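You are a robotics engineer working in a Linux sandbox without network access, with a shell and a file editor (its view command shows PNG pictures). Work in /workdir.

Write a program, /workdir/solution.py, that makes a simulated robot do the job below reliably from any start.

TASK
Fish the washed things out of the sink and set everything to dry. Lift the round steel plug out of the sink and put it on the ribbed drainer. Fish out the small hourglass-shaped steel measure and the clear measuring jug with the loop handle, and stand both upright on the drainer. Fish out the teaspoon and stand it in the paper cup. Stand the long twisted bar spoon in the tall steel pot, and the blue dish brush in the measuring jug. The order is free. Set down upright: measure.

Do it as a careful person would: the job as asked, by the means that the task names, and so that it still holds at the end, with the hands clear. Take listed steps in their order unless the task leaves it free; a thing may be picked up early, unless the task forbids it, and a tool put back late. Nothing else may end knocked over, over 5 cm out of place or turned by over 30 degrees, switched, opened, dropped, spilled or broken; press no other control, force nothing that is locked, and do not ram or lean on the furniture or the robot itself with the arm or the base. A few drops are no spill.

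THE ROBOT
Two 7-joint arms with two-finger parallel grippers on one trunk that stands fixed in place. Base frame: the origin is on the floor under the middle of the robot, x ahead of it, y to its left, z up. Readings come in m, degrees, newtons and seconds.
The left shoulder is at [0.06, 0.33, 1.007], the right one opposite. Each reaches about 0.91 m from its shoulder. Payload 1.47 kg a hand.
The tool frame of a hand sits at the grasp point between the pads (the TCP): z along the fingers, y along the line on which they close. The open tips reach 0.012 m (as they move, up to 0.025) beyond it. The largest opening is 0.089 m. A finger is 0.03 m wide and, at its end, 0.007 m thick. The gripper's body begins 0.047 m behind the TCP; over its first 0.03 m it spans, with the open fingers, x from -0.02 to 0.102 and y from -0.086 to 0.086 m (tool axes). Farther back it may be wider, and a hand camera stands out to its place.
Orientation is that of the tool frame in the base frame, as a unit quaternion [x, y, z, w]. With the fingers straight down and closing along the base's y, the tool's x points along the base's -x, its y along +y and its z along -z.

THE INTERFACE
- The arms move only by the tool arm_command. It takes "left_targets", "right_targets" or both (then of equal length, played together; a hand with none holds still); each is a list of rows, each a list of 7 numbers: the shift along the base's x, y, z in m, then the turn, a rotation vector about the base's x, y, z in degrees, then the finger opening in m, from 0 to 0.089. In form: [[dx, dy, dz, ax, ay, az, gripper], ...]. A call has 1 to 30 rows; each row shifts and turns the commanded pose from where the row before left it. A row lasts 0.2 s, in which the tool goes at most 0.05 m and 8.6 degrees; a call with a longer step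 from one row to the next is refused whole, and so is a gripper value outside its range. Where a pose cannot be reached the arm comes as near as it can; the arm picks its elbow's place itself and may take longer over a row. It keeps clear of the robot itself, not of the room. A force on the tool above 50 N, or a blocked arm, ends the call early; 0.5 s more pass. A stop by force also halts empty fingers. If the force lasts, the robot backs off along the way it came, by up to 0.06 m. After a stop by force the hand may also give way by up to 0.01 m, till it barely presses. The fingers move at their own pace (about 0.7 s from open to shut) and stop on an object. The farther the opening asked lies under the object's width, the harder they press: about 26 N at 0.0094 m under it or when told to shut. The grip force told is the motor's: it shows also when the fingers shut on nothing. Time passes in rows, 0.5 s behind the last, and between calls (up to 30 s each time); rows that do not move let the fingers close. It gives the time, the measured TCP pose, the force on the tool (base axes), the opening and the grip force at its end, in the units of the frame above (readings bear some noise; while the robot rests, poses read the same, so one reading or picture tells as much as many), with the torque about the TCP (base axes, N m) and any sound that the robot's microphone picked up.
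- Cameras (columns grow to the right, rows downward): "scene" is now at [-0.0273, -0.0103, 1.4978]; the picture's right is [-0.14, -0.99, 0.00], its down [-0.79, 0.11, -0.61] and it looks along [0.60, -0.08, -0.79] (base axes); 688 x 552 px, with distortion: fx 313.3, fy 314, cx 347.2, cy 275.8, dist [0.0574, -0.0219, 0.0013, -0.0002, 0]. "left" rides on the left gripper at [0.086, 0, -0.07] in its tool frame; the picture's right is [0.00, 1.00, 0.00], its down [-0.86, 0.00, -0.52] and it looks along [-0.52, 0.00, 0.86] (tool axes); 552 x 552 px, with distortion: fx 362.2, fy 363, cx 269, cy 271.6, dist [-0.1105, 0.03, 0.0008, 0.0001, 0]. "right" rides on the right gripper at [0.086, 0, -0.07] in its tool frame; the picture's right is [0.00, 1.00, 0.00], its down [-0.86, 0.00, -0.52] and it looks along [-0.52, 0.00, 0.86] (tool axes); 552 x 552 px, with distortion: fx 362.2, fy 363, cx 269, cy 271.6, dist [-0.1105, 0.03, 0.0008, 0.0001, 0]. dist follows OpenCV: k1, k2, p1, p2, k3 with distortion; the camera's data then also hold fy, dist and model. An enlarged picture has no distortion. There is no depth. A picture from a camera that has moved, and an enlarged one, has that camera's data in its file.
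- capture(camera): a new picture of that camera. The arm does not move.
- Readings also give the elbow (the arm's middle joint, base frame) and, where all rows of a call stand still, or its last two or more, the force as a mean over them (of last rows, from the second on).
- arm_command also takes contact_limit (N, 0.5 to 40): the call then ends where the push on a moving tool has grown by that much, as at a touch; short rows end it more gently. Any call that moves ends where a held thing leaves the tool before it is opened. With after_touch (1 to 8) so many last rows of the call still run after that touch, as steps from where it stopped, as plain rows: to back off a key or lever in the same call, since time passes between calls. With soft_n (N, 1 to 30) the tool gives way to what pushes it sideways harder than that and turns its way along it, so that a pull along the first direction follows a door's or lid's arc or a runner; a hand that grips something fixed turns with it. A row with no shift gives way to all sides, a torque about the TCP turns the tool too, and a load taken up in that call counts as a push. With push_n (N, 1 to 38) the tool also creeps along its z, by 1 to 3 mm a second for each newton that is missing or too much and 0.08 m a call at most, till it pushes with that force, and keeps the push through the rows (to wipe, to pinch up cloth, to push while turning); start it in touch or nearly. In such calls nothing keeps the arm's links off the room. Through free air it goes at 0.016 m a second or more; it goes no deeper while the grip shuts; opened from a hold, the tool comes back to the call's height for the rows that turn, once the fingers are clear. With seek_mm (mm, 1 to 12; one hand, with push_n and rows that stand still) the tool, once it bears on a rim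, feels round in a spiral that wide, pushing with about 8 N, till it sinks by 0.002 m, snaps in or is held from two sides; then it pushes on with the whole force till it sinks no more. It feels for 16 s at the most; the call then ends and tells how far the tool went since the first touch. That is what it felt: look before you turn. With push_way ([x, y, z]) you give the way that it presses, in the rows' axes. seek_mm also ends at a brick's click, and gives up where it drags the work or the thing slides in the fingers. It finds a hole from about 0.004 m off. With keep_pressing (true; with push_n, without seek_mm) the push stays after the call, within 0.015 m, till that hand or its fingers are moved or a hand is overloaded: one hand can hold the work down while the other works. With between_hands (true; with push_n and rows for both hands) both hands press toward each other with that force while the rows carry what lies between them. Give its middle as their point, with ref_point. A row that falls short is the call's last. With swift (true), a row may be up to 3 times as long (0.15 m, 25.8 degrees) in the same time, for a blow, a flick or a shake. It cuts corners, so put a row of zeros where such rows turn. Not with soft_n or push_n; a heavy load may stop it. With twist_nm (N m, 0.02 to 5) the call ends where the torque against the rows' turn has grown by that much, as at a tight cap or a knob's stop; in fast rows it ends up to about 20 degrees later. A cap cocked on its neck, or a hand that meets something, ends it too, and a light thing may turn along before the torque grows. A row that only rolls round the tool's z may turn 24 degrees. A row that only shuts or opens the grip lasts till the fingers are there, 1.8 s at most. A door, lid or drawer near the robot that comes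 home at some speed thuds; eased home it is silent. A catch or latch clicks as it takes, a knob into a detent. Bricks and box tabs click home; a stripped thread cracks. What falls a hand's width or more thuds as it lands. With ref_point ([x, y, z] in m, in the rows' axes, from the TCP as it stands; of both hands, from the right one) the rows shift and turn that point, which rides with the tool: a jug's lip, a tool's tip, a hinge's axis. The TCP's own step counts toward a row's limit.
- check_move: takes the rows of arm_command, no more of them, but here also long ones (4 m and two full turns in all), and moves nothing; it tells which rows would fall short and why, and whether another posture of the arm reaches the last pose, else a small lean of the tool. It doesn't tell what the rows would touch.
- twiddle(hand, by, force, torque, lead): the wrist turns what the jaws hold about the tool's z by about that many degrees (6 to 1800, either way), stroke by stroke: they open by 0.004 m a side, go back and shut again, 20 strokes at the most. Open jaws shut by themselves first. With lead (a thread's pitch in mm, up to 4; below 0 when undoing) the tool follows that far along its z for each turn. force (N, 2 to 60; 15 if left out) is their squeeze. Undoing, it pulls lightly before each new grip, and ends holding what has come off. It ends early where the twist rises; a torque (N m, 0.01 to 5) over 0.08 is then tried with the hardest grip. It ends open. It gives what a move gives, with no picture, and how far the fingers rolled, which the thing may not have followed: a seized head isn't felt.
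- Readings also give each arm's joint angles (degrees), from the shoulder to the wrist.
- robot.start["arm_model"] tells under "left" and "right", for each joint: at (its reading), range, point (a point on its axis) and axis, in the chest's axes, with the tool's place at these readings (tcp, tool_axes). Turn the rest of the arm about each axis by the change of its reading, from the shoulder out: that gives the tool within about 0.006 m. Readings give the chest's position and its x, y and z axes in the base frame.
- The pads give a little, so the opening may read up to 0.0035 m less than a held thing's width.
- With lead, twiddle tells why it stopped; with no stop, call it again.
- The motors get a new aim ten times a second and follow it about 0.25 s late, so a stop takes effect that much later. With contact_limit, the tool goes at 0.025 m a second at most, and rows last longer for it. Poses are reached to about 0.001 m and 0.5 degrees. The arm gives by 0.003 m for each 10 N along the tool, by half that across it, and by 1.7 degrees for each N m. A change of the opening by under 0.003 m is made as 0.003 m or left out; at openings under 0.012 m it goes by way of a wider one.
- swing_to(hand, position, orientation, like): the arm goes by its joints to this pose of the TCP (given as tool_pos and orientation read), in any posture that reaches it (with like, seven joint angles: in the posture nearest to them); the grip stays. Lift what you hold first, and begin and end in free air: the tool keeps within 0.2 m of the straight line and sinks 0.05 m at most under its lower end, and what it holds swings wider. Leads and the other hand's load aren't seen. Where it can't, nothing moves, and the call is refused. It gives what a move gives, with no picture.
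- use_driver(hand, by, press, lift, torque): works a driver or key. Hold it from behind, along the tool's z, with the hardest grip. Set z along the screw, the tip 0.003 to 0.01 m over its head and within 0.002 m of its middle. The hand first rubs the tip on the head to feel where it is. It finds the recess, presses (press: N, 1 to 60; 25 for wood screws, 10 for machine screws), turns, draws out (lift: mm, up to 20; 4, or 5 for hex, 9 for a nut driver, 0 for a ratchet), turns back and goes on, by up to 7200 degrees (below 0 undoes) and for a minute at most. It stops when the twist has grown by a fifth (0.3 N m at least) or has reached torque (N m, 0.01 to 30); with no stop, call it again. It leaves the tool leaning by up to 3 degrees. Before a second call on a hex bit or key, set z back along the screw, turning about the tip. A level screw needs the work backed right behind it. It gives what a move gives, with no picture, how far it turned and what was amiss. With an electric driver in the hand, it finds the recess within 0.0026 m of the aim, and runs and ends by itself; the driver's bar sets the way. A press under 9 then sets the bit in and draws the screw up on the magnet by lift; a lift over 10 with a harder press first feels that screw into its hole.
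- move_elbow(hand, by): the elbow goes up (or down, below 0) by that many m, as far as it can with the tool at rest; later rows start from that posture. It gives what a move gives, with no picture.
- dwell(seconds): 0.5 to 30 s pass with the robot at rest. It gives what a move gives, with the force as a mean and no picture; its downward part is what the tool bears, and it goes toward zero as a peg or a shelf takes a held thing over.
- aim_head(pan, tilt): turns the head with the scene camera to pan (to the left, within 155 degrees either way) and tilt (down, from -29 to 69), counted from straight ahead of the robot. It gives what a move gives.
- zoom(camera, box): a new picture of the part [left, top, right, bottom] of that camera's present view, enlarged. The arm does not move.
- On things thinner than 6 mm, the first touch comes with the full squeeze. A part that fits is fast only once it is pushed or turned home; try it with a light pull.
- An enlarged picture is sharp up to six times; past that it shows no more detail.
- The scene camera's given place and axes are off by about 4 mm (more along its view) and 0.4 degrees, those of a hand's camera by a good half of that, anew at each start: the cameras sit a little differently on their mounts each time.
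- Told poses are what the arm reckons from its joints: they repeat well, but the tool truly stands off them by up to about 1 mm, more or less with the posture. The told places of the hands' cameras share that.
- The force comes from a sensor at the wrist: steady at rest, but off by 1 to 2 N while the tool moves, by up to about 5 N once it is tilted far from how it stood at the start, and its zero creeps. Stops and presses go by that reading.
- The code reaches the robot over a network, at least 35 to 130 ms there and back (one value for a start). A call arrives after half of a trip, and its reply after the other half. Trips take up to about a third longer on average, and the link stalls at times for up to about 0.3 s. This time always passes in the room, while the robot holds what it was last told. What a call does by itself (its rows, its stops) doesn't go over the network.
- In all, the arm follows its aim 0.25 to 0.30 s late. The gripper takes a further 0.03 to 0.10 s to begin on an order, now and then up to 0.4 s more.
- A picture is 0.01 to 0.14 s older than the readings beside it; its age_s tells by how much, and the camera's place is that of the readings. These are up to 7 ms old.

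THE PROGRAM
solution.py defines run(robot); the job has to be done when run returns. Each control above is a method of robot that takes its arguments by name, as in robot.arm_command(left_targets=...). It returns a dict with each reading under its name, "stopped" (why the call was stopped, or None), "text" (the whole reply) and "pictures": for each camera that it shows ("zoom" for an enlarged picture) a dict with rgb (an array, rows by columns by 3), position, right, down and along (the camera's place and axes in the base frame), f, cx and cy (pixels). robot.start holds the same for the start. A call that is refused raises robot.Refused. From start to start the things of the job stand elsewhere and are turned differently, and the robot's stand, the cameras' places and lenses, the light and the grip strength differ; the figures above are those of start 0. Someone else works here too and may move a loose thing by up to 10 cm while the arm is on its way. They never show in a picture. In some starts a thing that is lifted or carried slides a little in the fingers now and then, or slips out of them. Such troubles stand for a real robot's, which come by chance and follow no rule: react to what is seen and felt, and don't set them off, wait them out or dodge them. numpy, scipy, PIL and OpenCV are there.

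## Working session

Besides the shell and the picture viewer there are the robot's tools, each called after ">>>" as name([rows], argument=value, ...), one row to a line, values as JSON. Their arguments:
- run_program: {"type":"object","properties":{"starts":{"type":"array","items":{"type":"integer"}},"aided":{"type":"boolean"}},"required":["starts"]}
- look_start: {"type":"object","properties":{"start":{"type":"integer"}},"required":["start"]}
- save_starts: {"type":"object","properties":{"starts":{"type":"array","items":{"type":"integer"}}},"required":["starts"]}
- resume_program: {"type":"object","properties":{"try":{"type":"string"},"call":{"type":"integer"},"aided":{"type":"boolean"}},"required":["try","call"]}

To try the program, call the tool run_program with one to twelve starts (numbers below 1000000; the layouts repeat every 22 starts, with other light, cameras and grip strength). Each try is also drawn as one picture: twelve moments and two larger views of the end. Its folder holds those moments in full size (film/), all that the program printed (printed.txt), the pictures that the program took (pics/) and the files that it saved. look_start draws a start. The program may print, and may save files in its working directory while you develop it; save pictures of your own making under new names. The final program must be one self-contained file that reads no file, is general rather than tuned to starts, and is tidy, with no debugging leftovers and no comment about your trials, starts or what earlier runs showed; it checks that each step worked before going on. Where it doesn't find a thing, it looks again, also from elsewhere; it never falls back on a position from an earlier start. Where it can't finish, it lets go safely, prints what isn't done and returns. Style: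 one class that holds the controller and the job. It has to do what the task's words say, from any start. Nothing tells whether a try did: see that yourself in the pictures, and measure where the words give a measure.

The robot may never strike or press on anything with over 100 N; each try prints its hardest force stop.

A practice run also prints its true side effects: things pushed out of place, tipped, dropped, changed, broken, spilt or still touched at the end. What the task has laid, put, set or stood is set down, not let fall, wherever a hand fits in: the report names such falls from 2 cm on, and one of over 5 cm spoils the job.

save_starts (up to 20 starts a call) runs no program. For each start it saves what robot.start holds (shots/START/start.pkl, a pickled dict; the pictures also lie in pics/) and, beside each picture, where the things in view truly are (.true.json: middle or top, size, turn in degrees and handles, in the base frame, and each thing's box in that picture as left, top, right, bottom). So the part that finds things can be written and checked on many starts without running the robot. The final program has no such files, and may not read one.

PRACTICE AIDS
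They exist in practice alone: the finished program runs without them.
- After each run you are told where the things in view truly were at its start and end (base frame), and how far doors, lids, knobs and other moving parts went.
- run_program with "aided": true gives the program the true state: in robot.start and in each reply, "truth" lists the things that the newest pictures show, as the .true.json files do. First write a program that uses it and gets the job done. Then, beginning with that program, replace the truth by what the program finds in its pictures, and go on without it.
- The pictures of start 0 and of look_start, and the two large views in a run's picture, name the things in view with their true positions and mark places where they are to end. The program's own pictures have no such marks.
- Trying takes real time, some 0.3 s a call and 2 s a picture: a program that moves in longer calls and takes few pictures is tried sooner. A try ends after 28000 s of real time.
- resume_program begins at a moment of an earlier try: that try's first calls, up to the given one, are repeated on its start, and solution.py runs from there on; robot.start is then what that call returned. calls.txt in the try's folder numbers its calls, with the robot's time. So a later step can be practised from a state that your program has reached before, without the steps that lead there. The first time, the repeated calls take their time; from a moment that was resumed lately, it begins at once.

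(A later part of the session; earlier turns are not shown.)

```bash
cd /workdir; cat src/h_plan.py src/j_job.py; cat dev_common.py e9.py
```

```text
    # ---------------------------------------------------------------- planning

    def ground(self, place):
        """Height of the surface under a place."""
        local = (place - self.sink[:3, 3]) @ self.sink[:3, :3]
        return FLOOR if outside_box(local[:2] - BASIN_MIDDLE, BASIN_HALF, 0.05) < 0.01 else DRAINER

    @staticmethod
    def low_grips(axes, spots, level, width):
        """Tool poses that put the lowest corner of the shut fingers on a level, with the pads round the spots."""
        reach = finger_reach(width)
        corners = np.array([(x, y, reach - 0.002) for x in (-0.013, 0.013) for y in np.array([-1, 1]) * (width / 2 + 0.005)])
        side = -0.011 * np.clip(axes[:, 2, 0] / 0.06, -1, 1)
        places = spots - axes[:, :, 0] * side[:, None] - axes[:, :, 2] * (reach - 0.004)
        places[:, 2] = level + 0.002 - (corners @ axes[:, 2].T).min(0)
        return frame(axes, places)

    def grips(self, name, pose, any_way=False):
        """Tool poses that grip a thing, and what speaks against each."""
        down, place = np.diag([1.0, -1, -1]), pose[:3, 3]
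        if name in HOLDER:
            along = (-0.03, -0.012, 0.005) if any_way and name == 'teaspoon' else HANDLES[name]
            rolls = (0, -12, 12, -24, 24, -34, 34) if any_way else (0, -10, 10)
            tilts = (-30, -15, -4, 15, 30) if any_way else (-18, -4, 15, 30, 42, 52)
            x, tilt, roll, flip = grid(along, tilts, rolls, (0, 180))
            heading = about(Z, np.degrees(np.arctan2(pose[1, 0], pose[0, 0])))
            axes = heading @ about(X, roll) @ about(Y, -tilt) @ down @ about(Z, flip)
            spots = carry(pose, np.stack([x, 0 * x, 0 * x + SHAPES[name][0][0][2]], 1))
            level = self.ground(place) + (0.002 if name == 'brush' else 0)
            price = (roll / 12) ** 2 + (np.abs(tilt) / 45 if any_way else ((tilt - 25) / 55) ** 2)
            return self.low_grips(axes, spots, level, GRIP_WIDTH[name]), price + 20 * np.abs(x - along[0])
        if name == 'jug':
            round_rim, tilt, flip = grid([a * s for a in (45, 65, 90, 110, 130) for s in (-1, 1)],
                                         (0, -20, 20, -35, 35), (0, 180))
            at_rim = pose @ frame(about(Z, round_rim)) @ frame(about(Z, np.array(-90.0)), (0.056, 0, 0.145))
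            grips = at_rim @ frame(about(X, np.array(-3.6)) @ about(Y, tilt) @ down @ about(Z, flip)) @ frame(place=(0, 0, 0.002))
            return grips, (tilt / 35) ** 2 + 0.3 * ((np.abs(round_rim) - 80) / 45) ** 2
        heading, tilt, back = grid(range(0, 360, 30), (0, -15, 15, -30, 30, -42, 42),
                                   (0.002,) if name == 'plug' else (0.002, 0.011))
        axes = about(Z, heading) @ about(Y, tilt) @ down
        if name == 'plug':
            return self.low_grips(axes, np.tile(place, (len(axes), 1)), place[2] + 0.012, 0.018), (tilt / 25) ** 2
        return frame(axes, place + 0.088 * Z - back[:, None] * axes[:, :, 2]), (tilt / 35) ** 2 + 60 * (back - 0.002)

    @staticmethod
    def tightness(room):
        return 1.5 * (np.maximum(0.03 - room, 0) / 0.02) ** 2 + np.where(room < 0.001, np.inf, 1000 * np.maximum(0.005 - room, 0))

    def picks(self, name, hand, grips, price):
        """Ways for a hand to come to the grips, best first: cost, posture before the approach, and which grip."""
        opening = APPROACH_OPENING[name]
        q, index = self.postures(hand, grips)
        if not len(q):
            return []
        room = self.clearance(hand, q, opening, near=name, alone=True)
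        cost = price[index] + self.strain(q)
        best = cheapest(cost + self.tightness(room), 80)
        if not len(best):
            return []
        q, index, room, cost = q[best], index[best], room[best], cost[best]
        there = grips[index]
        before, on_way = self.along_line(hand, q, shifted(there, -0.09 * there[:, :3, 2]), opening=opening,
                                         near=name, alone=True)
        _, on_lift = self.along_line(hand, q, shifted(there, 0.05 * Z), opening=GRIP_WIDTH[name], near=name, alone=True)
        waiting = self.clearance(hand, before, opening, alone=True)
        cost += self.tightness(np.minimum.reduce([room, on_way, on_lift, waiting])) + 0.5 * self.strain(before)
        return [(cost[i], before[i], index[i]) for i in cheapest(cost)]

    def free_spots(self, name, attitude, level):
        """Poses for a thing on free parts of the drainer or the basin's floor, and what speaks against each."""
        middle, half = (BASIN_MIDDLE, BASIN_HALF) if level == FLOOR else (np.zeros(2), DRAINER_HALF)
        x, y, heading = grid(np.arange(-0.2, 0.21, 0.025), np.arange(-0.175, 0.18, 0.025), range(0, 360, 30))
        poses = frame(about(Z, heading), np.stack([x + middle[0], y + middle[1], 0 * x + level], 1)) @ attitude
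        balls = BALLS[name]
        places = carry(poses, balls[:, :3])[..., :2]
        inside = (-outside_box(places - middle, half, 0.03) - balls[:, 3]).min(1)
        inside = np.minimum(inside, (norm(places - DRAIN) - balls[:, 3]).min(1) - 0.025)
        price = np.where(inside < 0.025, np.inf, 20 * np.maximum(0.05 - inside, 0))
        for other, pose in self.things.items():
            if other != name and self.ground(pose[:3, 3]) == level:
                theirs = carry(np.linalg.inv(self.sink) @ pose, BALLS[other][:, :3])
                apart = ball_gaps(places, balls[:, 3], theirs[:, :2], BALLS[other][:, 3])
                pending = other not in self.done or (other in HOLLOWS and CONTENT[other] not in self.done)
                price += np.where(apart < 0.025, np.inf, (np.maximum((0.13 if pending else 0.09) - apart, 0) / 0.06) ** 2)
        return self.sink @ poses[np.isfinite(price)], price[np.isfinite(price)]

    def leaning_places(self, name):
        """Poses for a long thing in its holder, foot to one side and shaft near the rim on the other."""
        holder = HOLDER[name]
        (_, _, bottom), _, narrow, _ = HOLLOWS[holder][0]
        (_, _, top), wide = SHAPES[holder][0][1], SHAPES[holder][0][3] - 0.003
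        balls = BALLS[name]
        bearing, spin, play, short = grid(range(0, 360, 30), range(0, 360, 45), (0.007, 0.013, 0.019),
                                          (0, 0.008) if name == 'teaspoon' else (0,))
        lean = np.full(len(spin), 20.0)
        for _ in range(4):
            axes = about(Y, 90 + lean) @ about(X, spin)
            places = balls[:, :3] @ axes.transpose(0, 2, 1)
            rise = bottom + short - (places[..., 2] - balls[:, 3]).min(1)
            height = places[..., 2] + rise[:, None]
            foot, at_rim = height < 0.05, np.exp(-((height - top) / 0.02) ** 2)
            middle = (places[..., 1] * foot).sum(1) / foot.sum(1)
            radius = narrow + (wide - narrow) * height / top - play[:, None] - balls[:, 3]
            chord = np.sqrt(np.maximum(radius ** 2 - (places[..., 1] - middle[:, None]) ** 2, 0))
            shift = np.where(foot, -chord - places[..., 0], -1).max(1)
            spare = ((chord - places[..., 0] - shift[:, None]) * at_rim).sum(1) / at_rim.sum(1)
            lean = lean + np.degrees(spare / top) * 0.8
        poses = frame(about(Z, bearing), self.things[holder][:3, 3]) @ frame(axes, np.stack([shift, -middle, rise], 1))
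        return poses, 50 * (play - 0.007) + 50 * short

    def destinations(self, name):
        """Where a thing may end: poses, their price, the shift to over each, and what it may touch there."""
        if name not in HOLDER:
            poses, price = self.free_spots(name, frame(), DRAINER)
            return poses, price, np.tile(0.06 * Z, (len(poses), 1)), True
        (poses, price), holder = self.leaning_places(name), HOLDER[name]
        foot = carry(poses, BALLS[name][np.argmax(BALLS[name][:, 0]), None, :3])[:, 0]
        rise = (self.things[holder][:3, 3] - foot) * (0.7, 0.7, 0) + (SHAPES[holder][0][1][2] + 0.03) * Z
        return poses, price, rise, holder

    def stopovers(self, name):
        """Like destinations, for laying a thing down where a better grip can take it on; the price includes that."""
        pose = self.things[name]
        attitude = frame(pose[:3, :3], (0, 0, pose[2, 3] - self.ground(pose[:3, 3])))
        poses, price = (np.concatenate(parts) for parts in
                        zip(*(self.free_spots(name, attitude, level) for level in (DRAINER, FLOOR))))
        best = cheapest(price + 2 * self.random.random(len(price)), 500)
        poses, price, onward = poses[best], price[best], np.full(len(best), np.inf)
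        grips, flaws = self.grips(name, pose)
        destinations = self.destinations(name)
        del self.things[name]
        for hand, i in product(HANDS, cheapest(flaws + 0.3 * self.random.random(len(flaws)), 10)):
            grip = np.linalg.inv(pose) @ grips[i]
            for putting, *_ in self.puts(name, hand, grip, destinations)[:1]:
                for cost, _, spot in self.picks(name, hand, poses @ grip, price):
                    onward[spot] = min(onward[spot], cost + flaws[i] + putting)
        self.things[name] = pose
        return poses, onward, np.tile(0.06 * Z, (len(poses), 1)), True

    def puts(self, name, hand, grip, places):
        """Ways to put a gripped thing on one of the places, best first.

        Each gives its cost, the posture over the place, and the thing's pose there and at the place.
        """
        (poses, price, rise, near), load, width = places, (name, np.linalg.inv(grip)), GRIP_WIDTH[name]
        tools = poses @ grip
        stretch = np.maximum(np.abs(norm(self.wrists(hand, tools)) - 0.48) - 0.14, 0)
        likely = cheapest(price + (stretch / 0.05) ** 2 + 0.5 * self.random.random(len(price)), 300)
        q, index = self.postures(hand, tools[likely])
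        if not len(q):
            return []
        index = likely[index]
        room = self.clearance(hand, q, width + 0.012, load, near, alone=True)
        cost = price[index] + self.strain(q)
        best = cheapest(cost + self.tightness(room), 40)
        if not len(best):
            return []
        q, index, room, cost = q[best], index[best], room[best], cost[best]
        there = tools[index]
        above, on_way = self.along_line(hand, q, shifted(there, rise[index]), opening=width, load=load, near=near, alone=True)
        _, leaving = self.along_line(hand, q, self.way_out(name, there), opening=width + 0.016, near=name, alone=True)
        waiting = self.clearance(hand, above, width, load, alone=True)
        cost += self.tightness(np.minimum.reduce([room, on_way, leaving, waiting + 0.005])) + 0.5 * self.strain(above)
        return [(cost[i], above[i], shifted(poses[index[i]], rise[index[i]]), poses[index[i]]) for i in cheapest(cost)]

    @staticmethod
    def way_out(name, tools):
        return shifted(tools, -0.07 * tools[..., :3, 2] + (0.015 if name in HOLDER else 0) * Z)

    def plan(self, name, final):
        """The cheapest way to move a thing to a destination, or else to a stopover."""
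        places = self.destinations(name) if final else self.stopovers(name)
        grips, price = self.grips(name, self.things[name], not final)
        best = Move(np.inf, name, final, None, None, None, places)
        for hand in HANDS:
            tried = []
            for cost, before, index in self.picks(name, hand, grips, price + (0 if final else 3)):
                grip = np.linalg.inv(self.things[name]) @ grips[index]
                if cost >= best.cost or len(tried) == 10:
                    break
                if all(norm(gap(grip, other)[1]) > 0.15 for other in tried):
                    tried.append(grip)
                    for putting, *_ in self.puts(name, hand, grip, places)[:1]:
                        if cost + putting < best.cost:
                            best = Move(cost + putting, name, final, hand, before, grip, places)
        return best

    def next_move(self, names):
        """The first easy move among the things, or else the cheapest of all."""
        moves = []
        for final in (True, False):
            for name in names:
                if final or (moves[names.index(name)].cost > 7 and self.laid_aside[name] < 2):
                    moves.append(self.plan(name, final))
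                    if moves[-1].cost < (5 if final else 9):
                        return moves[-1]
        return min(moves, key=lambda move: move.cost)

    # ---------------------------------------------------------------- handling

    def feel_down(self, hand, goal, beyond):
        """Goes to just over a pose, then down till it touches, at most so far beyond; tells if it touched."""
        if self.glide(hand, shifted(goal, 0.006 * Z), step=0.005, touch=5):
            return True
        return self.glide(hand, shifted(goal, -beyond * Z), step=0.001, touch=3)

import pickle, time
NAMES={'plug':'plug','spirit measure':'measure','measuring jug':'jug','paper cup':'cup','steel pot':'pot','teaspoon':'teaspoon','bar spoon':'bar spoon','dish brush':'brush'}
def truth_poses(truth,out):
    for t in truth or []:
        if t['name']=='steel sink drainer': out['sink']=frame(np.eye(3),[t['top'][0],t['top'][1],0])
        if t['name']=='paper cup' and 'top' in t and 'cup' not in out: out['cup']=frame(np.eye(3),[*t['top'][:2],DRAINER])
        if t['name']=='spoon pot' and 'pot' not in out: out['pot']=frame(np.eye(3),[*t['top'][:2],DRAINER])
        if t['name'] in NAMES and 'centre' in t:
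            n=NAMES[t['name']]; R=about(Z,np.array(t['yaw'])); p=np.array([*t['centre'][:2],t['foot_top_z'][0]])
            if n=='jug': p=p-0.015*R[:,0]
            if n=='brush' and abs(p[2]-DRAINER)<0.005: p[2]=DRAINER
            out[n]=frame(R,p); out['raw '+n]=t
    return out
def resumed(robot,s):
    st=pickle.load(open(f'/workdir/shots/{s}/start.pkl','rb'))
    robot.start={**st,**robot.start}
    np.set_printoptions(precision=4,suppress=True,linewidth=160)
    j=SinkJob(robot)
    for h in HANDS: j.opening[h]=min(OPEN,round(j.width(h),3))
    return j
def run(robot):
    j=resumed(robot,18); I=pickle.load(open('/workdir/runs/011_start18/index.pkl','rb')); d=I[78]
    j.sink=d['T']['sink']; j.things=d['things']; j.done=d['done']; np.set_printoptions(precision=3)
    j.park('left'); h='right'; j.set_fingers(h,0); P=j.things['teaspoon']
    def see():
        T=truth_poses(j.call('capture',camera=h)['truth'],{}); t=T.get('raw teaspoon'); print('   true',t and (t['centre'],t['yaw'],t['tilt']),j.state[h+'_ft_force'])
        return T.get('teaspoon')
    for k,(way,push,tl) in enumerate([((0,-0.05,0),3,30),((0.04,-0.03,0),2,30),((-0.03,0.04,0),4,42)]):
        heading,tilt=grid(range(0,360,15),(-tl,tl)); axes=about(Z,heading)@about(Y,tilt)@np.diag([1.0,-1,-1])
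        spot=carry(P,np.array([[0.047,0,0]]))[0]
        g=j.low_grips(axes,np.tile(spot,(len(axes),1)),FLOOR+0.004,0.0)
        APPROACH_OPENING['teaspoon']=0
        o=j.picks('teaspoon',h,g,np.zeros(len(g))); c,before,i=o[0]; print(c,heading[i],tilt[i])
        j.swing(h,before); j.glide(h,shifted(g[i],0.018*Z),step=0.02)
        t=j.glide(h,shifted(g[i],-0.006*Z),step=0.002,touch=2); print('touch',t,(j.tool(h)-g[i])[:3,3]); see()
        r=j.call('arm_command',right_targets=[[0,0,0,0,0,0,0]]*2+[[*(np.array(way)/10),0,0,0,0]]*10,push_n=push,push_way=[0,0,-1]); print(r['stopped'],(j.tool(h)-g[i])[:3,3]); see()
        j.glide(h,shifted(j.tool(h),0.04*Z)); P2=see(); P=P if P2 is None else P2; j.things['teaspoon']=P
```

```bash
cd /workdir; cat e7.py ds.py per.py
```

```text
def dproject(pic,P):
    v=np.asarray(P,float)-pic['position']; z=np.maximum(v@pic['along'],0.01)
    x=v@pic['right']/z; y=v@pic['down']/z
    k1,k2,p1,p2,k3=pic['dist']; r2=np.minimum(x*x+y*y,2); g=1+k1*r2+k2*r2*r2
    return np.stack([pic['cx']+pic['f']*x*g,pic['cy']+pic['fy']*y*g],-1)
class Dev(SinkJob):
    def setup(self):
        self.T={}; self.n=0; self.cams={}; self.index=[]; self.t0=time.time()
        for c,p in self.robot.start['pictures'].items(): self.note(c,p)
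        truth_poses(self.robot.start['truth'],self.T); self.last={k[4:]:v for k,v in self.T.items() if k.startswith('raw ')}
    def note(self,c,p):
        p={k:v for k,v in p.items() if k!='rgb'}|{'size':p['rgb'].shape[1::-1]}
        if c in HANDS: p['mount']=np.linalg.inv(self.tool(c))@frame(np.transpose([p['right'],p['down'],p['along']]),p['position'])
        self.cams[c]=p
    def cam(self,c):
        p=self.cams[c]
        if c in HANDS:
            M=self.tool(c)@p['mount']; p=p|dict(right=M[:3,0],down=M[:3,1],along=M[:3,2],position=M[:3,3])
        return p
    def shot(self,tag,c,box=None):
        r=self.call('capture',camera=c) if box is None else self.call('zoom',camera=c,box=box)
        p=r['pictures'][c if box is None else 'zoom']
        if box is None: self.note(c,p)
        N=truth_poses(r['truth'],{}); self.T.update(N)
        for k,t in N.items():
            if k.startswith('raw '):
                n=k[4:]; o=self.last.get(n); self.last[n]=t
                held=[h for h in HANDS if self.load[h] and self.load[h][0]==n]
                if o and not held and n!=self.busy and (norm(np.subtract(o['centre'],t['centre']))>0.004 or abs(o['tilt']-t['tilt'])>8):
                    print('!! MOVED',n,'seen at',tag,self.state['time_s'],o['centre'],o['yaw'],o['tilt'],'->',t['centre'],t['yaw'],t['tilt'],'tools',[self.tool(h)[:3,3] for h in HANDS])
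        d={k:v for k,v in p.items() if k!='rgb'}
        cv2.imwrite(f'd{self.n:03d}.png',p['rgb'][...,::-1])
        self.index.append(dict(n=self.n,tag=tag,cam=c,zoom=box is not None,pic=d,state={k:v for k,v in self.state.items() if k not in('pictures','text','truth')},T=dict(self.T),seen=[k[4:] for k in N if k.startswith('raw ')],things=dict(self.things),load=dict(self.load),opening=dict(self.opening),done=set(self.done)))
        self.n+=1; pickle.dump(self.index,open('index.pkl','wb'))
        return N
    def zoom_on(self,tag,c,points,least=92):
        p=self.cam(c); uv=dproject(p,points); size=np.array(p['size']); lo,hi=uv.min(0),uv.max(0)
        half=np.minimum(np.maximum(((hi-lo)/size).max(),least/552),1)*size/2; mid=np.clip((lo+hi)/2,half,size-half)
        if half[0]>0.4*size[0]: return self.shot(tag,c)
        return self.shot(tag,c,[int(v) for v in (*(mid-half),*(mid+half))])
    def around(self,name,pose,pad):
        P=carry(pose,BALLS[name][:,:3]); return np.vstack([P+pad*s*a for s in(-1,1) for a in np.eye(3)])
    def survey(self,tag):
        D=self.sink[:3,3]
        for region,mid,ways,dist in (('basin',D+[*BASIN_MIDDLE,FLOOR],[(-0.15,0.3,1),(0.05,-0.3,1)],0.47),('drainer',D+[0,0,DRAINER],[(-0.3,-0.3,1),(-0.3,0.3,1)],0.47)):
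            if tag=='end' and region=='basin': continue
            for k,way in enumerate(ways):
                h=self.vantage(mid,dist,way)
                if not h: print('no vantage',region,k); continue
                self.shot(f'{tag} {region} {k}',h)
                for sx in (-1,1):
                    for sy in (-1,1):
                        self.zoom_on(f'{tag} {region} {k} tile',h,np.array([mid+[sx*a,sy*b,0] for a in(-0.01,0.24) for b in (-0.01,0.24)]))
        for h in HANDS: self.park(h)
        self.head_views(tag)
    def head_views(self,tag):
        D=self.sink[:3,3]
        self.shot(tag+' head','scene')
        for region,mid in (('basin',D+[*BASIN_MIDDLE,FLOOR]),('drainer',D+[0,0,DRAINER])):
            self.zoom_on(f'{tag} head {region}','scene',np.array([mid+[a,b,c] for a in(-0.24,0.24) for b in (-0.24,0.24) for c in (0,0.13)]))
    def sync(self,skip=()):
        for n in SHAPES:
            if n in self.T and n not in skip and not(n in HOLDER and n in self.done): self.things[n]=self.T[n]
    def tell(self,tag,name,hand):
        P=self.tool(hand)@self.load[hand][1] if self.load[hand] else self.things[name]; t=self.last[name]
        c=P[:3,3]+P[:3,:3]@{'jug':[0.015,0,0.0725],'measure':[0,0,0.044],'plug':[0,0,0.0135],'teaspoon':[0,0,0.007],'bar spoon':[0,0,0.0035],'brush':[0,0,0.0195]}[name]
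        e=(np.array(t['centre'])-c)@self.tool(hand)[:3,:3]
        print('!! ' if norm(e)>0.006 else '   ',tag,name,'err(tool mm)',np.round(e*1000),'tilt',t['tilt'],'exp %.0f'%np.degrees(np.arccos(np.clip(P[2,2],-1,1))),'z',t['foot_top_z'],'w',self.width(hand),'t',self.state['time_s'])
    def do(self,m):
        name,hand=m.name,m.hand; other=self.other(hand)
        self.park(other)
        self.set_fingers(hand,APPROACH_OPENING[name]); self.swing(hand,m.before)
        old=self.things[name]
        for tag,back in (('pre',0.035),('close',None)):
            self.shot(f'{tag} {name}',hand)
            if tag=='pre': self.zoom_on(f'{tag} {name} zoom',hand,self.around(name,old,0.015)); self.zoom_on(f'{tag} {name} head','scene',self.around(name,old,0.1))
            self.sync()
            if norm(gap(old,self.things[name])[0])>0.012:
                self.glide(hand,shifted(self.tool(hand),0.04*Z)); raise Setback('moved')
            goal=self.things[name]@m.grip
            if back: self.glide(hand,shifted(goal,-back*goal[:3,2]),step=0.015)
        self.busy=name
        free=self.state[hand+'_ft_force'][2]
        t=self.feel_down(hand,goal,0.004) if name in('teaspoon','bar spoon') else self.glide(hand,goal,step=0.005,touch=5)
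        print('    touch',t,np.round((self.tool(hand)-goal)[:3,3]*1000,1),self.state[hand+'_ft_force'],free)
        self.set_fingers(hand,0)
        print('    width',self.width(hand),self.state[hand+'_grasp_force'],self.state[hand+'_ft_force'])
        self.load[hand]=name,np.linalg.inv(self.tool(hand))@self.things[name]
        self.glide(hand,shifted(self.tool(hand),0.05*Z),step=0.01)
        self.shot(f'lifted {name}',hand); self.tell('lifted',name,hand)
        grip=np.linalg.inv(self.load[hand][1]); places=m.places
        for k in range(3):
            options=self.puts(name,hand,grip,places)
            if not options: raise Setback('no place')
            _,above,hover,pose=options[0]
            self.swing(hand,above)
            pts=np.vstack([self.around(name,hover,0.02),self.around(name,pose,0.05)])
            self.shot(f'above {name} own',hand); self.zoom_on(f'above {name} head','scene',pts); self.tell('above',name,hand)
            side=self.tool(hand)[:3,1]*[1,1,0]; mid=pts.mean(0); side=unit(side)*np.sign(side@(self.arms[other]['point'][0]-mid))
            h=self.vantage(mid,0.45,side+0.8*Z,[other])
            if h: self.zoom_on(f'above {name} other',h,pts); self.tell('above2',name,hand); self.park(h)
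            else: print('    no second view')
            was=dict(self.things); self.sync([name])
            if all(norm(gap(was[n],self.things[n])[0])<0.004 for n in was): break
            places=self.destinations(name) if m.final else places
        goal=pose@grip
        t=self.glide(hand,shifted(goal,0.2*(hover-pose)[:3,3]),step=0.01,touch=5) or self.feel_down(hand,goal,0.002 if name=='teaspoon' and m.final else 0.008)
        print('    put touch',t,np.round((self.tool(hand)-goal)[:3,3]*1000,1),self.state[hand+'_ft_force'])
        self.zoom_on(f'down {name} head','scene',self.around(name,pose,0.04)); self.tell('down',name,hand)
        self.things[name]=self.tool(hand)@self.load[hand][1]; self.load[hand]=None
        self.set_fingers(hand,min(OPEN,GRIP_WIDTH[name]+0.018))
        self.glide(hand,self.way_out(name,self.tool(hand)),step=0.01)
        self.shot(f'out {name} own',hand); self.zoom_on(f'out {name} head','scene',self.around(name,pose,0.04)); self.tell('out',name,hand)
        if m.final: self.done.add(name)
        else: self.laid_aside[name]+=1
        self.busy=None; self.sync()
def run(robot):
    np.set_printoptions(precision=3,suppress=True,linewidth=200)
    j=Dev(robot); j.busy=None; j.setup()
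    for h in HANDS: j.park(h)
    j.shot('first','scene')
    if 'sink' not in j.T: j.T['sink']=frame(np.eye(3),[0.631,0.32,0]); print('sink assumed')
    j.sink=j.T['sink']; j.sync(); j.survey('survey'); j.sink=j.T['sink']; j.sync()
    for k in range(12):
        names=[n for n in ORDER if n not in j.done and (n not in HOLDER or HOLDER[n] in j.done)]
        if not names: break
        m=j.next_move(names); print('==',m.name,m.hand,m.final,round(m.cost,1),'t',j.state['time_s'],'real',round(time.time()-j.t0))
        if not np.isfinite(m.cost): break
        try: j.do(m)
        except Setback as e:
            print('!! SETBACK',m.name,e,'t',j.state['time_s'],j.tool(m.hand)[:3,3],'w',j.width(m.hand),j.state.get('sound'),j.state['text'][-300:] if 'moved' not in str(e) else '')
            if 'moved' in str(e): continue
            if j.load[m.hand] and 'left the tool' not in str(e): break
            j.load[m.hand]=None; j.call('dwell',seconds=1.0); j.shot('lost '+m.name,m.hand); j.shot('lost '+m.name,'scene'); print('   now',j.last[m.name]); j.busy=None; j.sync()
            try:
                j.set_fingers(m.hand,0.05); j.survey('again'); j.sync(); print('   now',j.last[m.name])
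            except Setback as e: print('!!',e); break
            if j.last[m.name]['tilt']>20 and m.name not in HOLDER: j.done.add(m.name)
    try: j.survey('end')
    except Setback as e: print('!!',e)
    print('end',j.state['time_s'],'real',round(time.time()-j.t0))
    for n in HOLDER: print('   ',n,j.last[n]['centre'],j.last[n]['tilt'],j.last[n]['foot_top_z'],j.last[HOLDER[n]]['centre'])
import sys,json,pickle,time,glob,os
os.environ['OMP_NUM_THREADS']='1'; os.environ['OPENBLAS_NUM_THREADS']='1'
exec(''.join(open(f).read() for f in sorted(glob.glob('/workdir/src/[a-h]_*.py')))+open('/workdir/dev_common.py').read())
cv2.setNumThreads(1)
np.set_printoptions(precision=3,suppress=True,linewidth=170)
class Fake:
    class Refused(Exception): pass
    def __init__(s,st): s.start=st
def runs(): return sorted(os.path.dirname(f) for f in glob.glob('/workdir/runs/01[0-4]*/index.pkl'))
def index(r):
    I=pickle.load(open(r+'/index.pkl','rb'))
    for d in I: d['run']=r
    return I
def pic(d,und=True):
    p=dict(d['pic']); p['rgb']=cv2.imread(f"{d['run']}/d{d['n']:03d}.png")[...,::-1].copy()
    if und and p.get('dist') is not None:
        K=np.array([[p['f'],0,p['cx']],[0,p['fy'],p['cy']],[0,0,1]]); K2=K.copy(); K2[0,0]=K2[1,1]=p['f']*(0.97 if p['dist'][0]<0 else 1.03)
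        m=cv2.initUndistortRectifyMap(K,np.array(p['dist']),None,K2,p['rgb'].shape[1::-1],cv2.CV_32FC1)
        p['rgb']=cv2.remap(p['rgb'],*m,cv2.INTER_CUBIC,borderMode=cv2.BORDER_REPLICATE); p['f']=K2[0,0]; del p['dist'],p['fy']
    return p
def show(im,f='v/a.png'): cv2.imwrite('/workdir/'+f,np.clip(im[...,::-1] if im.ndim==3 else im,0,255).astype(np.uint8))
from types import SimpleNamespace
_J={}
def job(d):
    s=int(d['run'].split('start')[-1])
    if d['run'] not in _J: _J[d['run']]=SinkJob(Fake(pickle.load(open(f'/workdir/shots/{s if s<26 else s%22}/start.pkl','rb'))))
    j=_J[d['run']]; j.state={**j.state,**d['state']}; j.opening={h:max(0.0,min(OPEN,j.width(h))) for h in HANDS}; return j
def mkview(d,target=None,sink=None):
    j=job(d); p=pic(d); pose=frame(np.transpose([p['right'],p['down'],p['along']]),p['position'])
    v=SimpleNamespace(rgb=p['rgb'],f=p['f'],centre=np.array([p['cx'],p['cy']]),told=pose,pose=pose,camera=d['cam'],fields={},d=d)
    if target is None:
        S=d['T'].get('sink',frame(place=(0.631,0.32,0))); target=S[:3,3]+([*BASIN_MIDDLE,FLOOR] if 'basin' in d['tag'] else [0,0,DRAINER]); sink=S
    v.distance=(target-pose[:3,3])@pose[:3,2]
    seen=np.ones(p['rgb'].shape[:2],np.float32)
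    if sink is not None and target[2]<DRAINER-0.05:
        rim=carry(sink,hoop((*BASIN_MIDDLE,DECK),0.05,40,straight=BASIN_HALF-0.043)[:,:3])
        if ((rim-pose[:3,3])@pose[:3,2]).min()>0.03:
            seen=cv2.fillPoly(0*seen,[np.round(project(v,rim)).astype(np.int32)],1)
    for h in HANDS:
        P,r=j.robot_balls(h,j.joints(h)); P=P[0]
        z=(P-pose[:3,3])@pose[:3,2]; uv=project(v,P); dist=norm(P-pose[:3,3])
        for k in np.flatnonzero((z>0.03)&(dist>r+0.02)):
            cv2.circle(seen,tuple(np.round(uv[k]).astype(int).tolist()),int(v.f*(r[k]+0.003)*np.sqrt(dist[k]/z[k])/z[k]),0,-1)
    v.seen=seen; return v
def survey(r):
    I=index(r); S=[d for d in I if d['tag'].startswith('survey')]; T=S[-1]['T']
    for d in S: d['T']=T
    return [mkview(d) for d in S if 'tile' not in d['tag'] and d['tag']!='survey head'],T
def pts(v,E,P):
    p=carry(P,E[:,:3]); t=E[:,3:6]@P[:3,:3].T; s=unit(p-v.pose[:3,3]); fa=(t*s).sum(1,keepdims=True); sq=np.sqrt(np.maximum(1-fa**2,1e-4))
    k=np.clip(E[:,7:8]*fa/sq,-1,1); o=(np.cross(t,s)*np.sign(E[:,6:7])*np.sqrt(1-k*k)+(s-t*fa)*k)/sq; p=p+o*np.abs(E[:,6:7]); t=t+o*E[:,7:8]
    return project(v,p-0.001*t),project(v,p+0.001*t)
def overlay(v,items,size=440,crop=True,pad=1.15):
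    A=[pts(v,np.vstack(E) if isinstance(E,list) else E,P) for E,P in items]; a=np.vstack([x[0] for x in A]); b=np.vstack([x[1] for x in A])
    lo,hi=a.min(0),a.max(0); m=(lo+hi)/2; h=(hi-lo).max()/2*pad+4
    if not crop: m=np.array(v.rgb.shape[1::-1])/2; h=m.max()
    s=size/2/h; im=cv2.warpAffine((v.rgb*(0.7+0.3*v.seen[...,None])).astype(np.uint8),np.array([[s,0,size/2-s*m[0]],[0,s,size/2-s*m[1]]]),(size,size),flags=cv2.INTER_CUBIC)
    for k,(a,b) in enumerate(A):
      for x,y in zip((a-m)*s+size/2,(b-m)*s+size/2):
        if np.abs(x).max()<5000: cv2.line(im,tuple((x*16).astype(int).tolist()),tuple((y*16).astype(int).tolist()),((0,255,0),(255,0,255))[k%2 if len(A)==2 else 0],1,cv2.LINE_AA,4)
    return im
def sheet(ims,cols,f='v/a.png'):
    ims=ims+[ims[0]*0]*(-len(ims)%cols); show(np.vstack([np.hstack(ims[k:k+cols]) for k in range(0,len(ims),cols)]),f)
def label(im,t): cv2.putText(im,t,(3,14),0,0.45,(255,255,0),1); return im
from ds import *
CAMS=('scene','left','right'); SIG=np.array([0.002]*3+[0.003]*3)
rng=np.random.default_rng(0)
REG=dict(plug='basin',measure='basin',jug='basin',teaspoon='basin',cup='drainer',pot='drainer',brush='drainer'); REG['bar spoon']='drainer'
def region(v): return 'basin' if 'basin' in v.d['tag'] else 'drainer'
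def calibrate(V,sink):
    E=MODELS['sink'][0]; Es=[E[(E[:,2]<0.8)==(region(v)=='basin')] for v in V]; x=np.zeros((1,21))
    def unpack(t):
        s=np.zeros((len(t),6)); s[:,[0,1,5]]=t[:,:3]*(0.004,0.004,0.002)
        return sink@nudge(s),{c:nudge(t[:,3+6*k:9+6*k]*SIG*(1.7 if c=='scene' else 1)) for k,c in enumerate(CAMS)}
    for play,sp in ((0.005,0.8),(0.0025,0.4),(0.001,0.25)):
        def score(t):
            S,C=unpack(t[0]); tot=-0.5*(t[0,:,2:]**2).sum(1)
            for v,e in zip(V,Es): v.pose=v.told; tot=tot+edge_support(v,e,v.told@np.linalg.inv(v.told@C[v.camera])@S,play)[0].sum(1)
            return tot[None]
        x=climb(score,x,sp,14,rng)
    S,C=unpack(x)
    for v in V: v.pose=v.told@C[v.camera][0]
    return S[0],{c:C[c][0] for c in C},x[0]
YS=dict(plug=0,measure=0,cup=0,pot=0,jug=0.08,teaspoon=0.065,brush=0.11); YS['bar spoon']=0.14
def refine(V,n,P):
    if n=="jug": P=(P[:6,None]@frame(about(Z,np.arange(0,360,4)))).reshape(-1,4,4)
    return fit(V,n,P,(0,1,5) if YS[n] else (0,1),rng)
def refine0(V,n,P,plays=(0.003,0.0012)):
    basis=np.zeros((3,6)); basis[0,0]=basis[1,1]=1; basis[2,5]=1/YS[n] if YS[n] else 0
    x=np.zeros((len(P),3))
    for play in plays: x=climb(lambda t:likeness(V,n,P[:,None]@nudge(t@basis),play),x,play*0.9,4,rng)
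    P=P@nudge(x@basis); return P,likeness(V,n,P,plays[-1])
def search(V,n,S,level,step=0.003,count=25):
    att=frame(about(Z,np.arange(0,360,np.degrees(1.5*step/YS[n]) if YS[n] else 360)))
    mid=S@frame(place=(*BASIN_MIDDLE,FLOOR) if level=='basin' else (0,0,DRAINER))
    return scan(V,n,att,mid,(0.28,0.28),step,count)
def err(n,P,T):
    return norm((P-T)[...,:2,3])+norm((P-T)[...,:3,0])*YS[n]
def load():
    f='per_cal.pkl'; C=pickle.load(open(f,'rb')) if os.path.exists(f) else {}; D=[]
    for r in runs():
        V,T=survey(r)
        if r not in C:
            t=time.time(); C[r]=calibrate(V,shifted(T['sink'],np.array([0.004,-0.004,0]))); print(r[-12:],np.round((C[r][0]-T['sink'])[:2,3]*1000,1),'%.2f'%np.degrees(C[r][0][1,0]),np.round(C[r][2][3:],1),'%.1fs'%(time.time()-t))
        for v in V: v.pose=v.told@C[r][1][v.camera]; v.fields={}
        D.append((r,V,T,C[r][0]))
    pickle.dump(C,open(f,'wb')); return D
if __name__=='__main__':
    D=load(); out={}
    print(' '*8,''.join(f'{n:22s}' for n in REG))
    for r,V,T,S in D:
        row=''; t=time.time()
        for n,reg in REG.items():
            W=[v for v in V if region(v)==reg]; C=search(W,n,S,reg); rank=np.flatnonzero(err(n,C,T[n])<0.015)
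            P,s=refine(W,n,C); e=err(n,P,T[n]); ok=e<0.008; false=np.where(e>0.012,s,-1)
            out[r,n]=P,s,e
            row+=f"{rank[0] if len(rank) else -1:2d} {s[ok].max() if ok.any() else 0:.2f}/{false.max():.2f}{'!' if not ok[s.argmax()] else ' '}{e[s.argmax()]*1000:5.1f}    "
        for v in V: v.fields={}
        print(f"{r.split('start')[-1]:>3s} {time.time()-t:3.0f}s",row,flush=True)
    pickle.dump(out,open('cands.pkl','wb'))
```

```bash
cd /workdir; ls runs runs/010_start2 | head -70; cat pre.py held.py off_plan.py
```

```text
runs:
003_start2
004_start2
005_start2
006_start1
007_start2
008_start2
009_start2
010_start2
011_start11
011_start13
011_start18
011_start3
011_start7
011_start8
012_start3
013_start18
014_start0
014_start1
014_start10
014_start12
014_start14
014_start15
014_start16
014_start17
014_start4
014_start5
014_start6
014_start9

runs/010_start2:
cal.pkl
calls.txt
d000.png
d001.png
d002.png
d003.png
d004.png
d005.png
d006.png
d007.png
d008.png
d009.png
d010.png
d011.png
d012.png
d013.png
d014.png
d015.png
d016.png
d017.png
d018.png
d019.png
d020.png
d021.png
d022.png
d023.png
d024.png
d025.png
d026.png
d027.png
d028.png
d029.png
d030.png
d031.png
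d032.png
d033.png
d034.png
d035.png
d036.png
from per import *
C=pickle.load(open('per_cal.pkl','rb'))
def cv(d,target,S):
    v=mkview(d,target,S); v.pose=v.told@C[d['run']][1][v.camera]; return v
def overlap(n,P,m,Q,pad=0.0): return ball_gaps(carry(P,BALLS[n][:,:3]),BALLS[n][:,3],carry(Q,BALLS[m][:,:3]),BALLS[m][:,3])<pad
def local(V,n,P0,level,half=0.13,step=0.003):
    att=frame(about(Z,np.arange(0,360,np.degrees(1.5*step/YS[n]) if YS[n] else 360)))
    return refine(V,n,scan(V,n,att,frame(place=[*P0[:2,3],level]),(half+YS[n]+0.04,)*2,step,25))
if __name__=='__main__':
  ims=[]
  for r in runs()[:7]:
    I=index(r); S=C[r][0]
    for k,d in enumerate(I):
        if d['tag'].startswith('pre ') and d['tag'][4:] in SHAPES:
            n=d['tag'][4:]; T=I[k+2]['T']; P0=T[n]; V=[cv(x,P0[:3,3],S) for x in (d,I[k+2])]; level=FLOOR if P0[2,3]<0.8 else DRAINER; row=''
            for W in (V,V[:1]):
                P,s=local(W,n,P0,level); e=err(n,P,P0); ok=e<0.01
                away=~np.any([overlap(n,P,m,T[m]) for m in SHAPES if m in T],0)
                row+=f" | {s[ok].max() if ok.any() else 0:.2f} near-false {np.where(e>0.015,s,0).max():.2f} absent {np.where(away,s,0).max():.2f} {'!' if not ok[s.argmax()] else ' '} {(np.linalg.inv(P0)@P[s.argmax()])[[0,1,1],[3,3,0]].round(4)*[1000,1000,YS[n]*1000]}".ljust(62)
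            print(r[-7:],n.ljust(10),row)
from pre import *
CEN={'jug':[0.015,0,0.0725],'measure':[0,0,0.044],'plug':[0,0,0.0135],'teaspoon':[0,0,0.007],'bar spoon':[0,0,0.0035],'brush':[0,0,0.0195]}
ims=[]
for r in runs()[:7]:
    I=index(r); S=C[r][0]
    for k,d in enumerate(I):
        if d['tag'].startswith('above') and d['tag'].endswith('own'):
            n=d['tag'][6:-4]; h=d['cam']; j=job(d); tool=j.tool(h); P0=tool@d['load'][h][1]
            ds=[x for x in I[k:k+3] if x['tag'].startswith('above')]; V=[cv(x,P0[:3,3],S) for x in ds]
            c=np.array(ds[-1]['T']['raw '+n]['centre']); e=lambda P:np.round((carry(P,np.array([CEN[n]]))[0]-c)@tool[:3,:3]*1000)
            a,b,g=grid(np.arange(-0.02,0.021,0.004),np.arange(-0.008,0.025,0.004),np.arange(-0.04,0.041,0.004)/SPAN[n]*(1 if n in HOLDER or n=='jug' else 0.5))
            st=tool@nudge(np.column_stack([a,0*a,b,0*a,g,0*a]))@d['load'][h][1]; row=f'nom {e(P0)}'.ljust(20)
            for W in (V[:1],V[:2],V):
                Pn,sn=fit(W,n,P0[None],(0,1,2,4),rng,tool); P,s=fit(W,n,st,(0,1,2,4),rng,tool)
                row+=f' | {sn[0]:.2f} {s[0]:.2f} {e(P[0])} {np.degrees(gap(P0,P[0])[1]@tool[:3,1]):4.0f}'.ljust(36)
            print(r[-7:],n.ljust(10),row)
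            if n in HOLDER: ims+=[label(overlay(v,[(MODELS[n][0],P[0])],250,v.camera!=h,1.3),r[-7:]) for v in V]+[np.zeros((250,250,3),np.uint8)]*(3-len(V))
sheet(ims,6)
import sys,json,pickle,time,glob
exec(''.join(open(f).read() for f in sorted(glob.glob('src/[a-h]_*.py')))+open('dev_common.py').read())
np.set_printoptions(precision=3,suppress=True,linewidth=160)
class Fake:
    class Refused(Exception): pass
    def __init__(s,st): s.start=st
def truth(s):
    T={}
    for k in (s,s+22):
        for c in ('scene','left','right'):
            try: truth_poses(json.load(open(f'shots/{k}/pics/000_{c}.true.json'))['things'],T)
            except FileNotFoundError: pass
    if 'sink' not in T: T['sink']=frame(np.eye(3),{8:(0.631,0.32,0),14:(0.631,0.32,0)}[s])
    return T
if __name__=='__main__':
  for s in map(int,sys.argv[1:]):
    j=SinkJob(Fake(pickle.load(open(f'shots/{s}/start.pkl','rb')))); T=truth(s)
    j.sink=T['sink']; j.things={n:T[n] for n in SHAPES if n in T}
    for h in HANDS: j.state[h+'_joint angles']=np.degrees(PARKED)
    out=[]
    for k in range(10):
        names=[n for n in ORDER if n not in j.done and (n not in HOLDER or HOLDER[n] in j.done)]
        if not names: break
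        t=time.time(); m=j.next_move(names); n=m.name
        if not np.isfinite(m.cost): out.append(f'FAIL {names}'); break
        ps=j.puts(n,m.hand,m.grip,m.places)
        if not ps: out.append(f'{n} NOPUT'); continue
        p=ps[0]; W=j.things[n]@m.grip; tilt=np.degrees(np.arccos(np.clip(-W[2,2],-1,1))); tilt2=np.degrees(np.arccos(np.clip(-(p[3]@m.grip)[2,2],-1,1)))
        out.append(f"{n[:4]}:{m.hand[0]}{'' if m.final else '*B' if p[3][2,3]<0.8 else '*D'} {m.cost:.1f}/{p[0]:.1f} t{tilt:.0f}>{tilt2:.0f} {time.time()-t:.0f}s")
        j.things[n]=p[3]
        if m.final: j.done.add(n)
        else: j.laid_aside[n]+=1
    print(s,' | '.join(out),flush=True)
```

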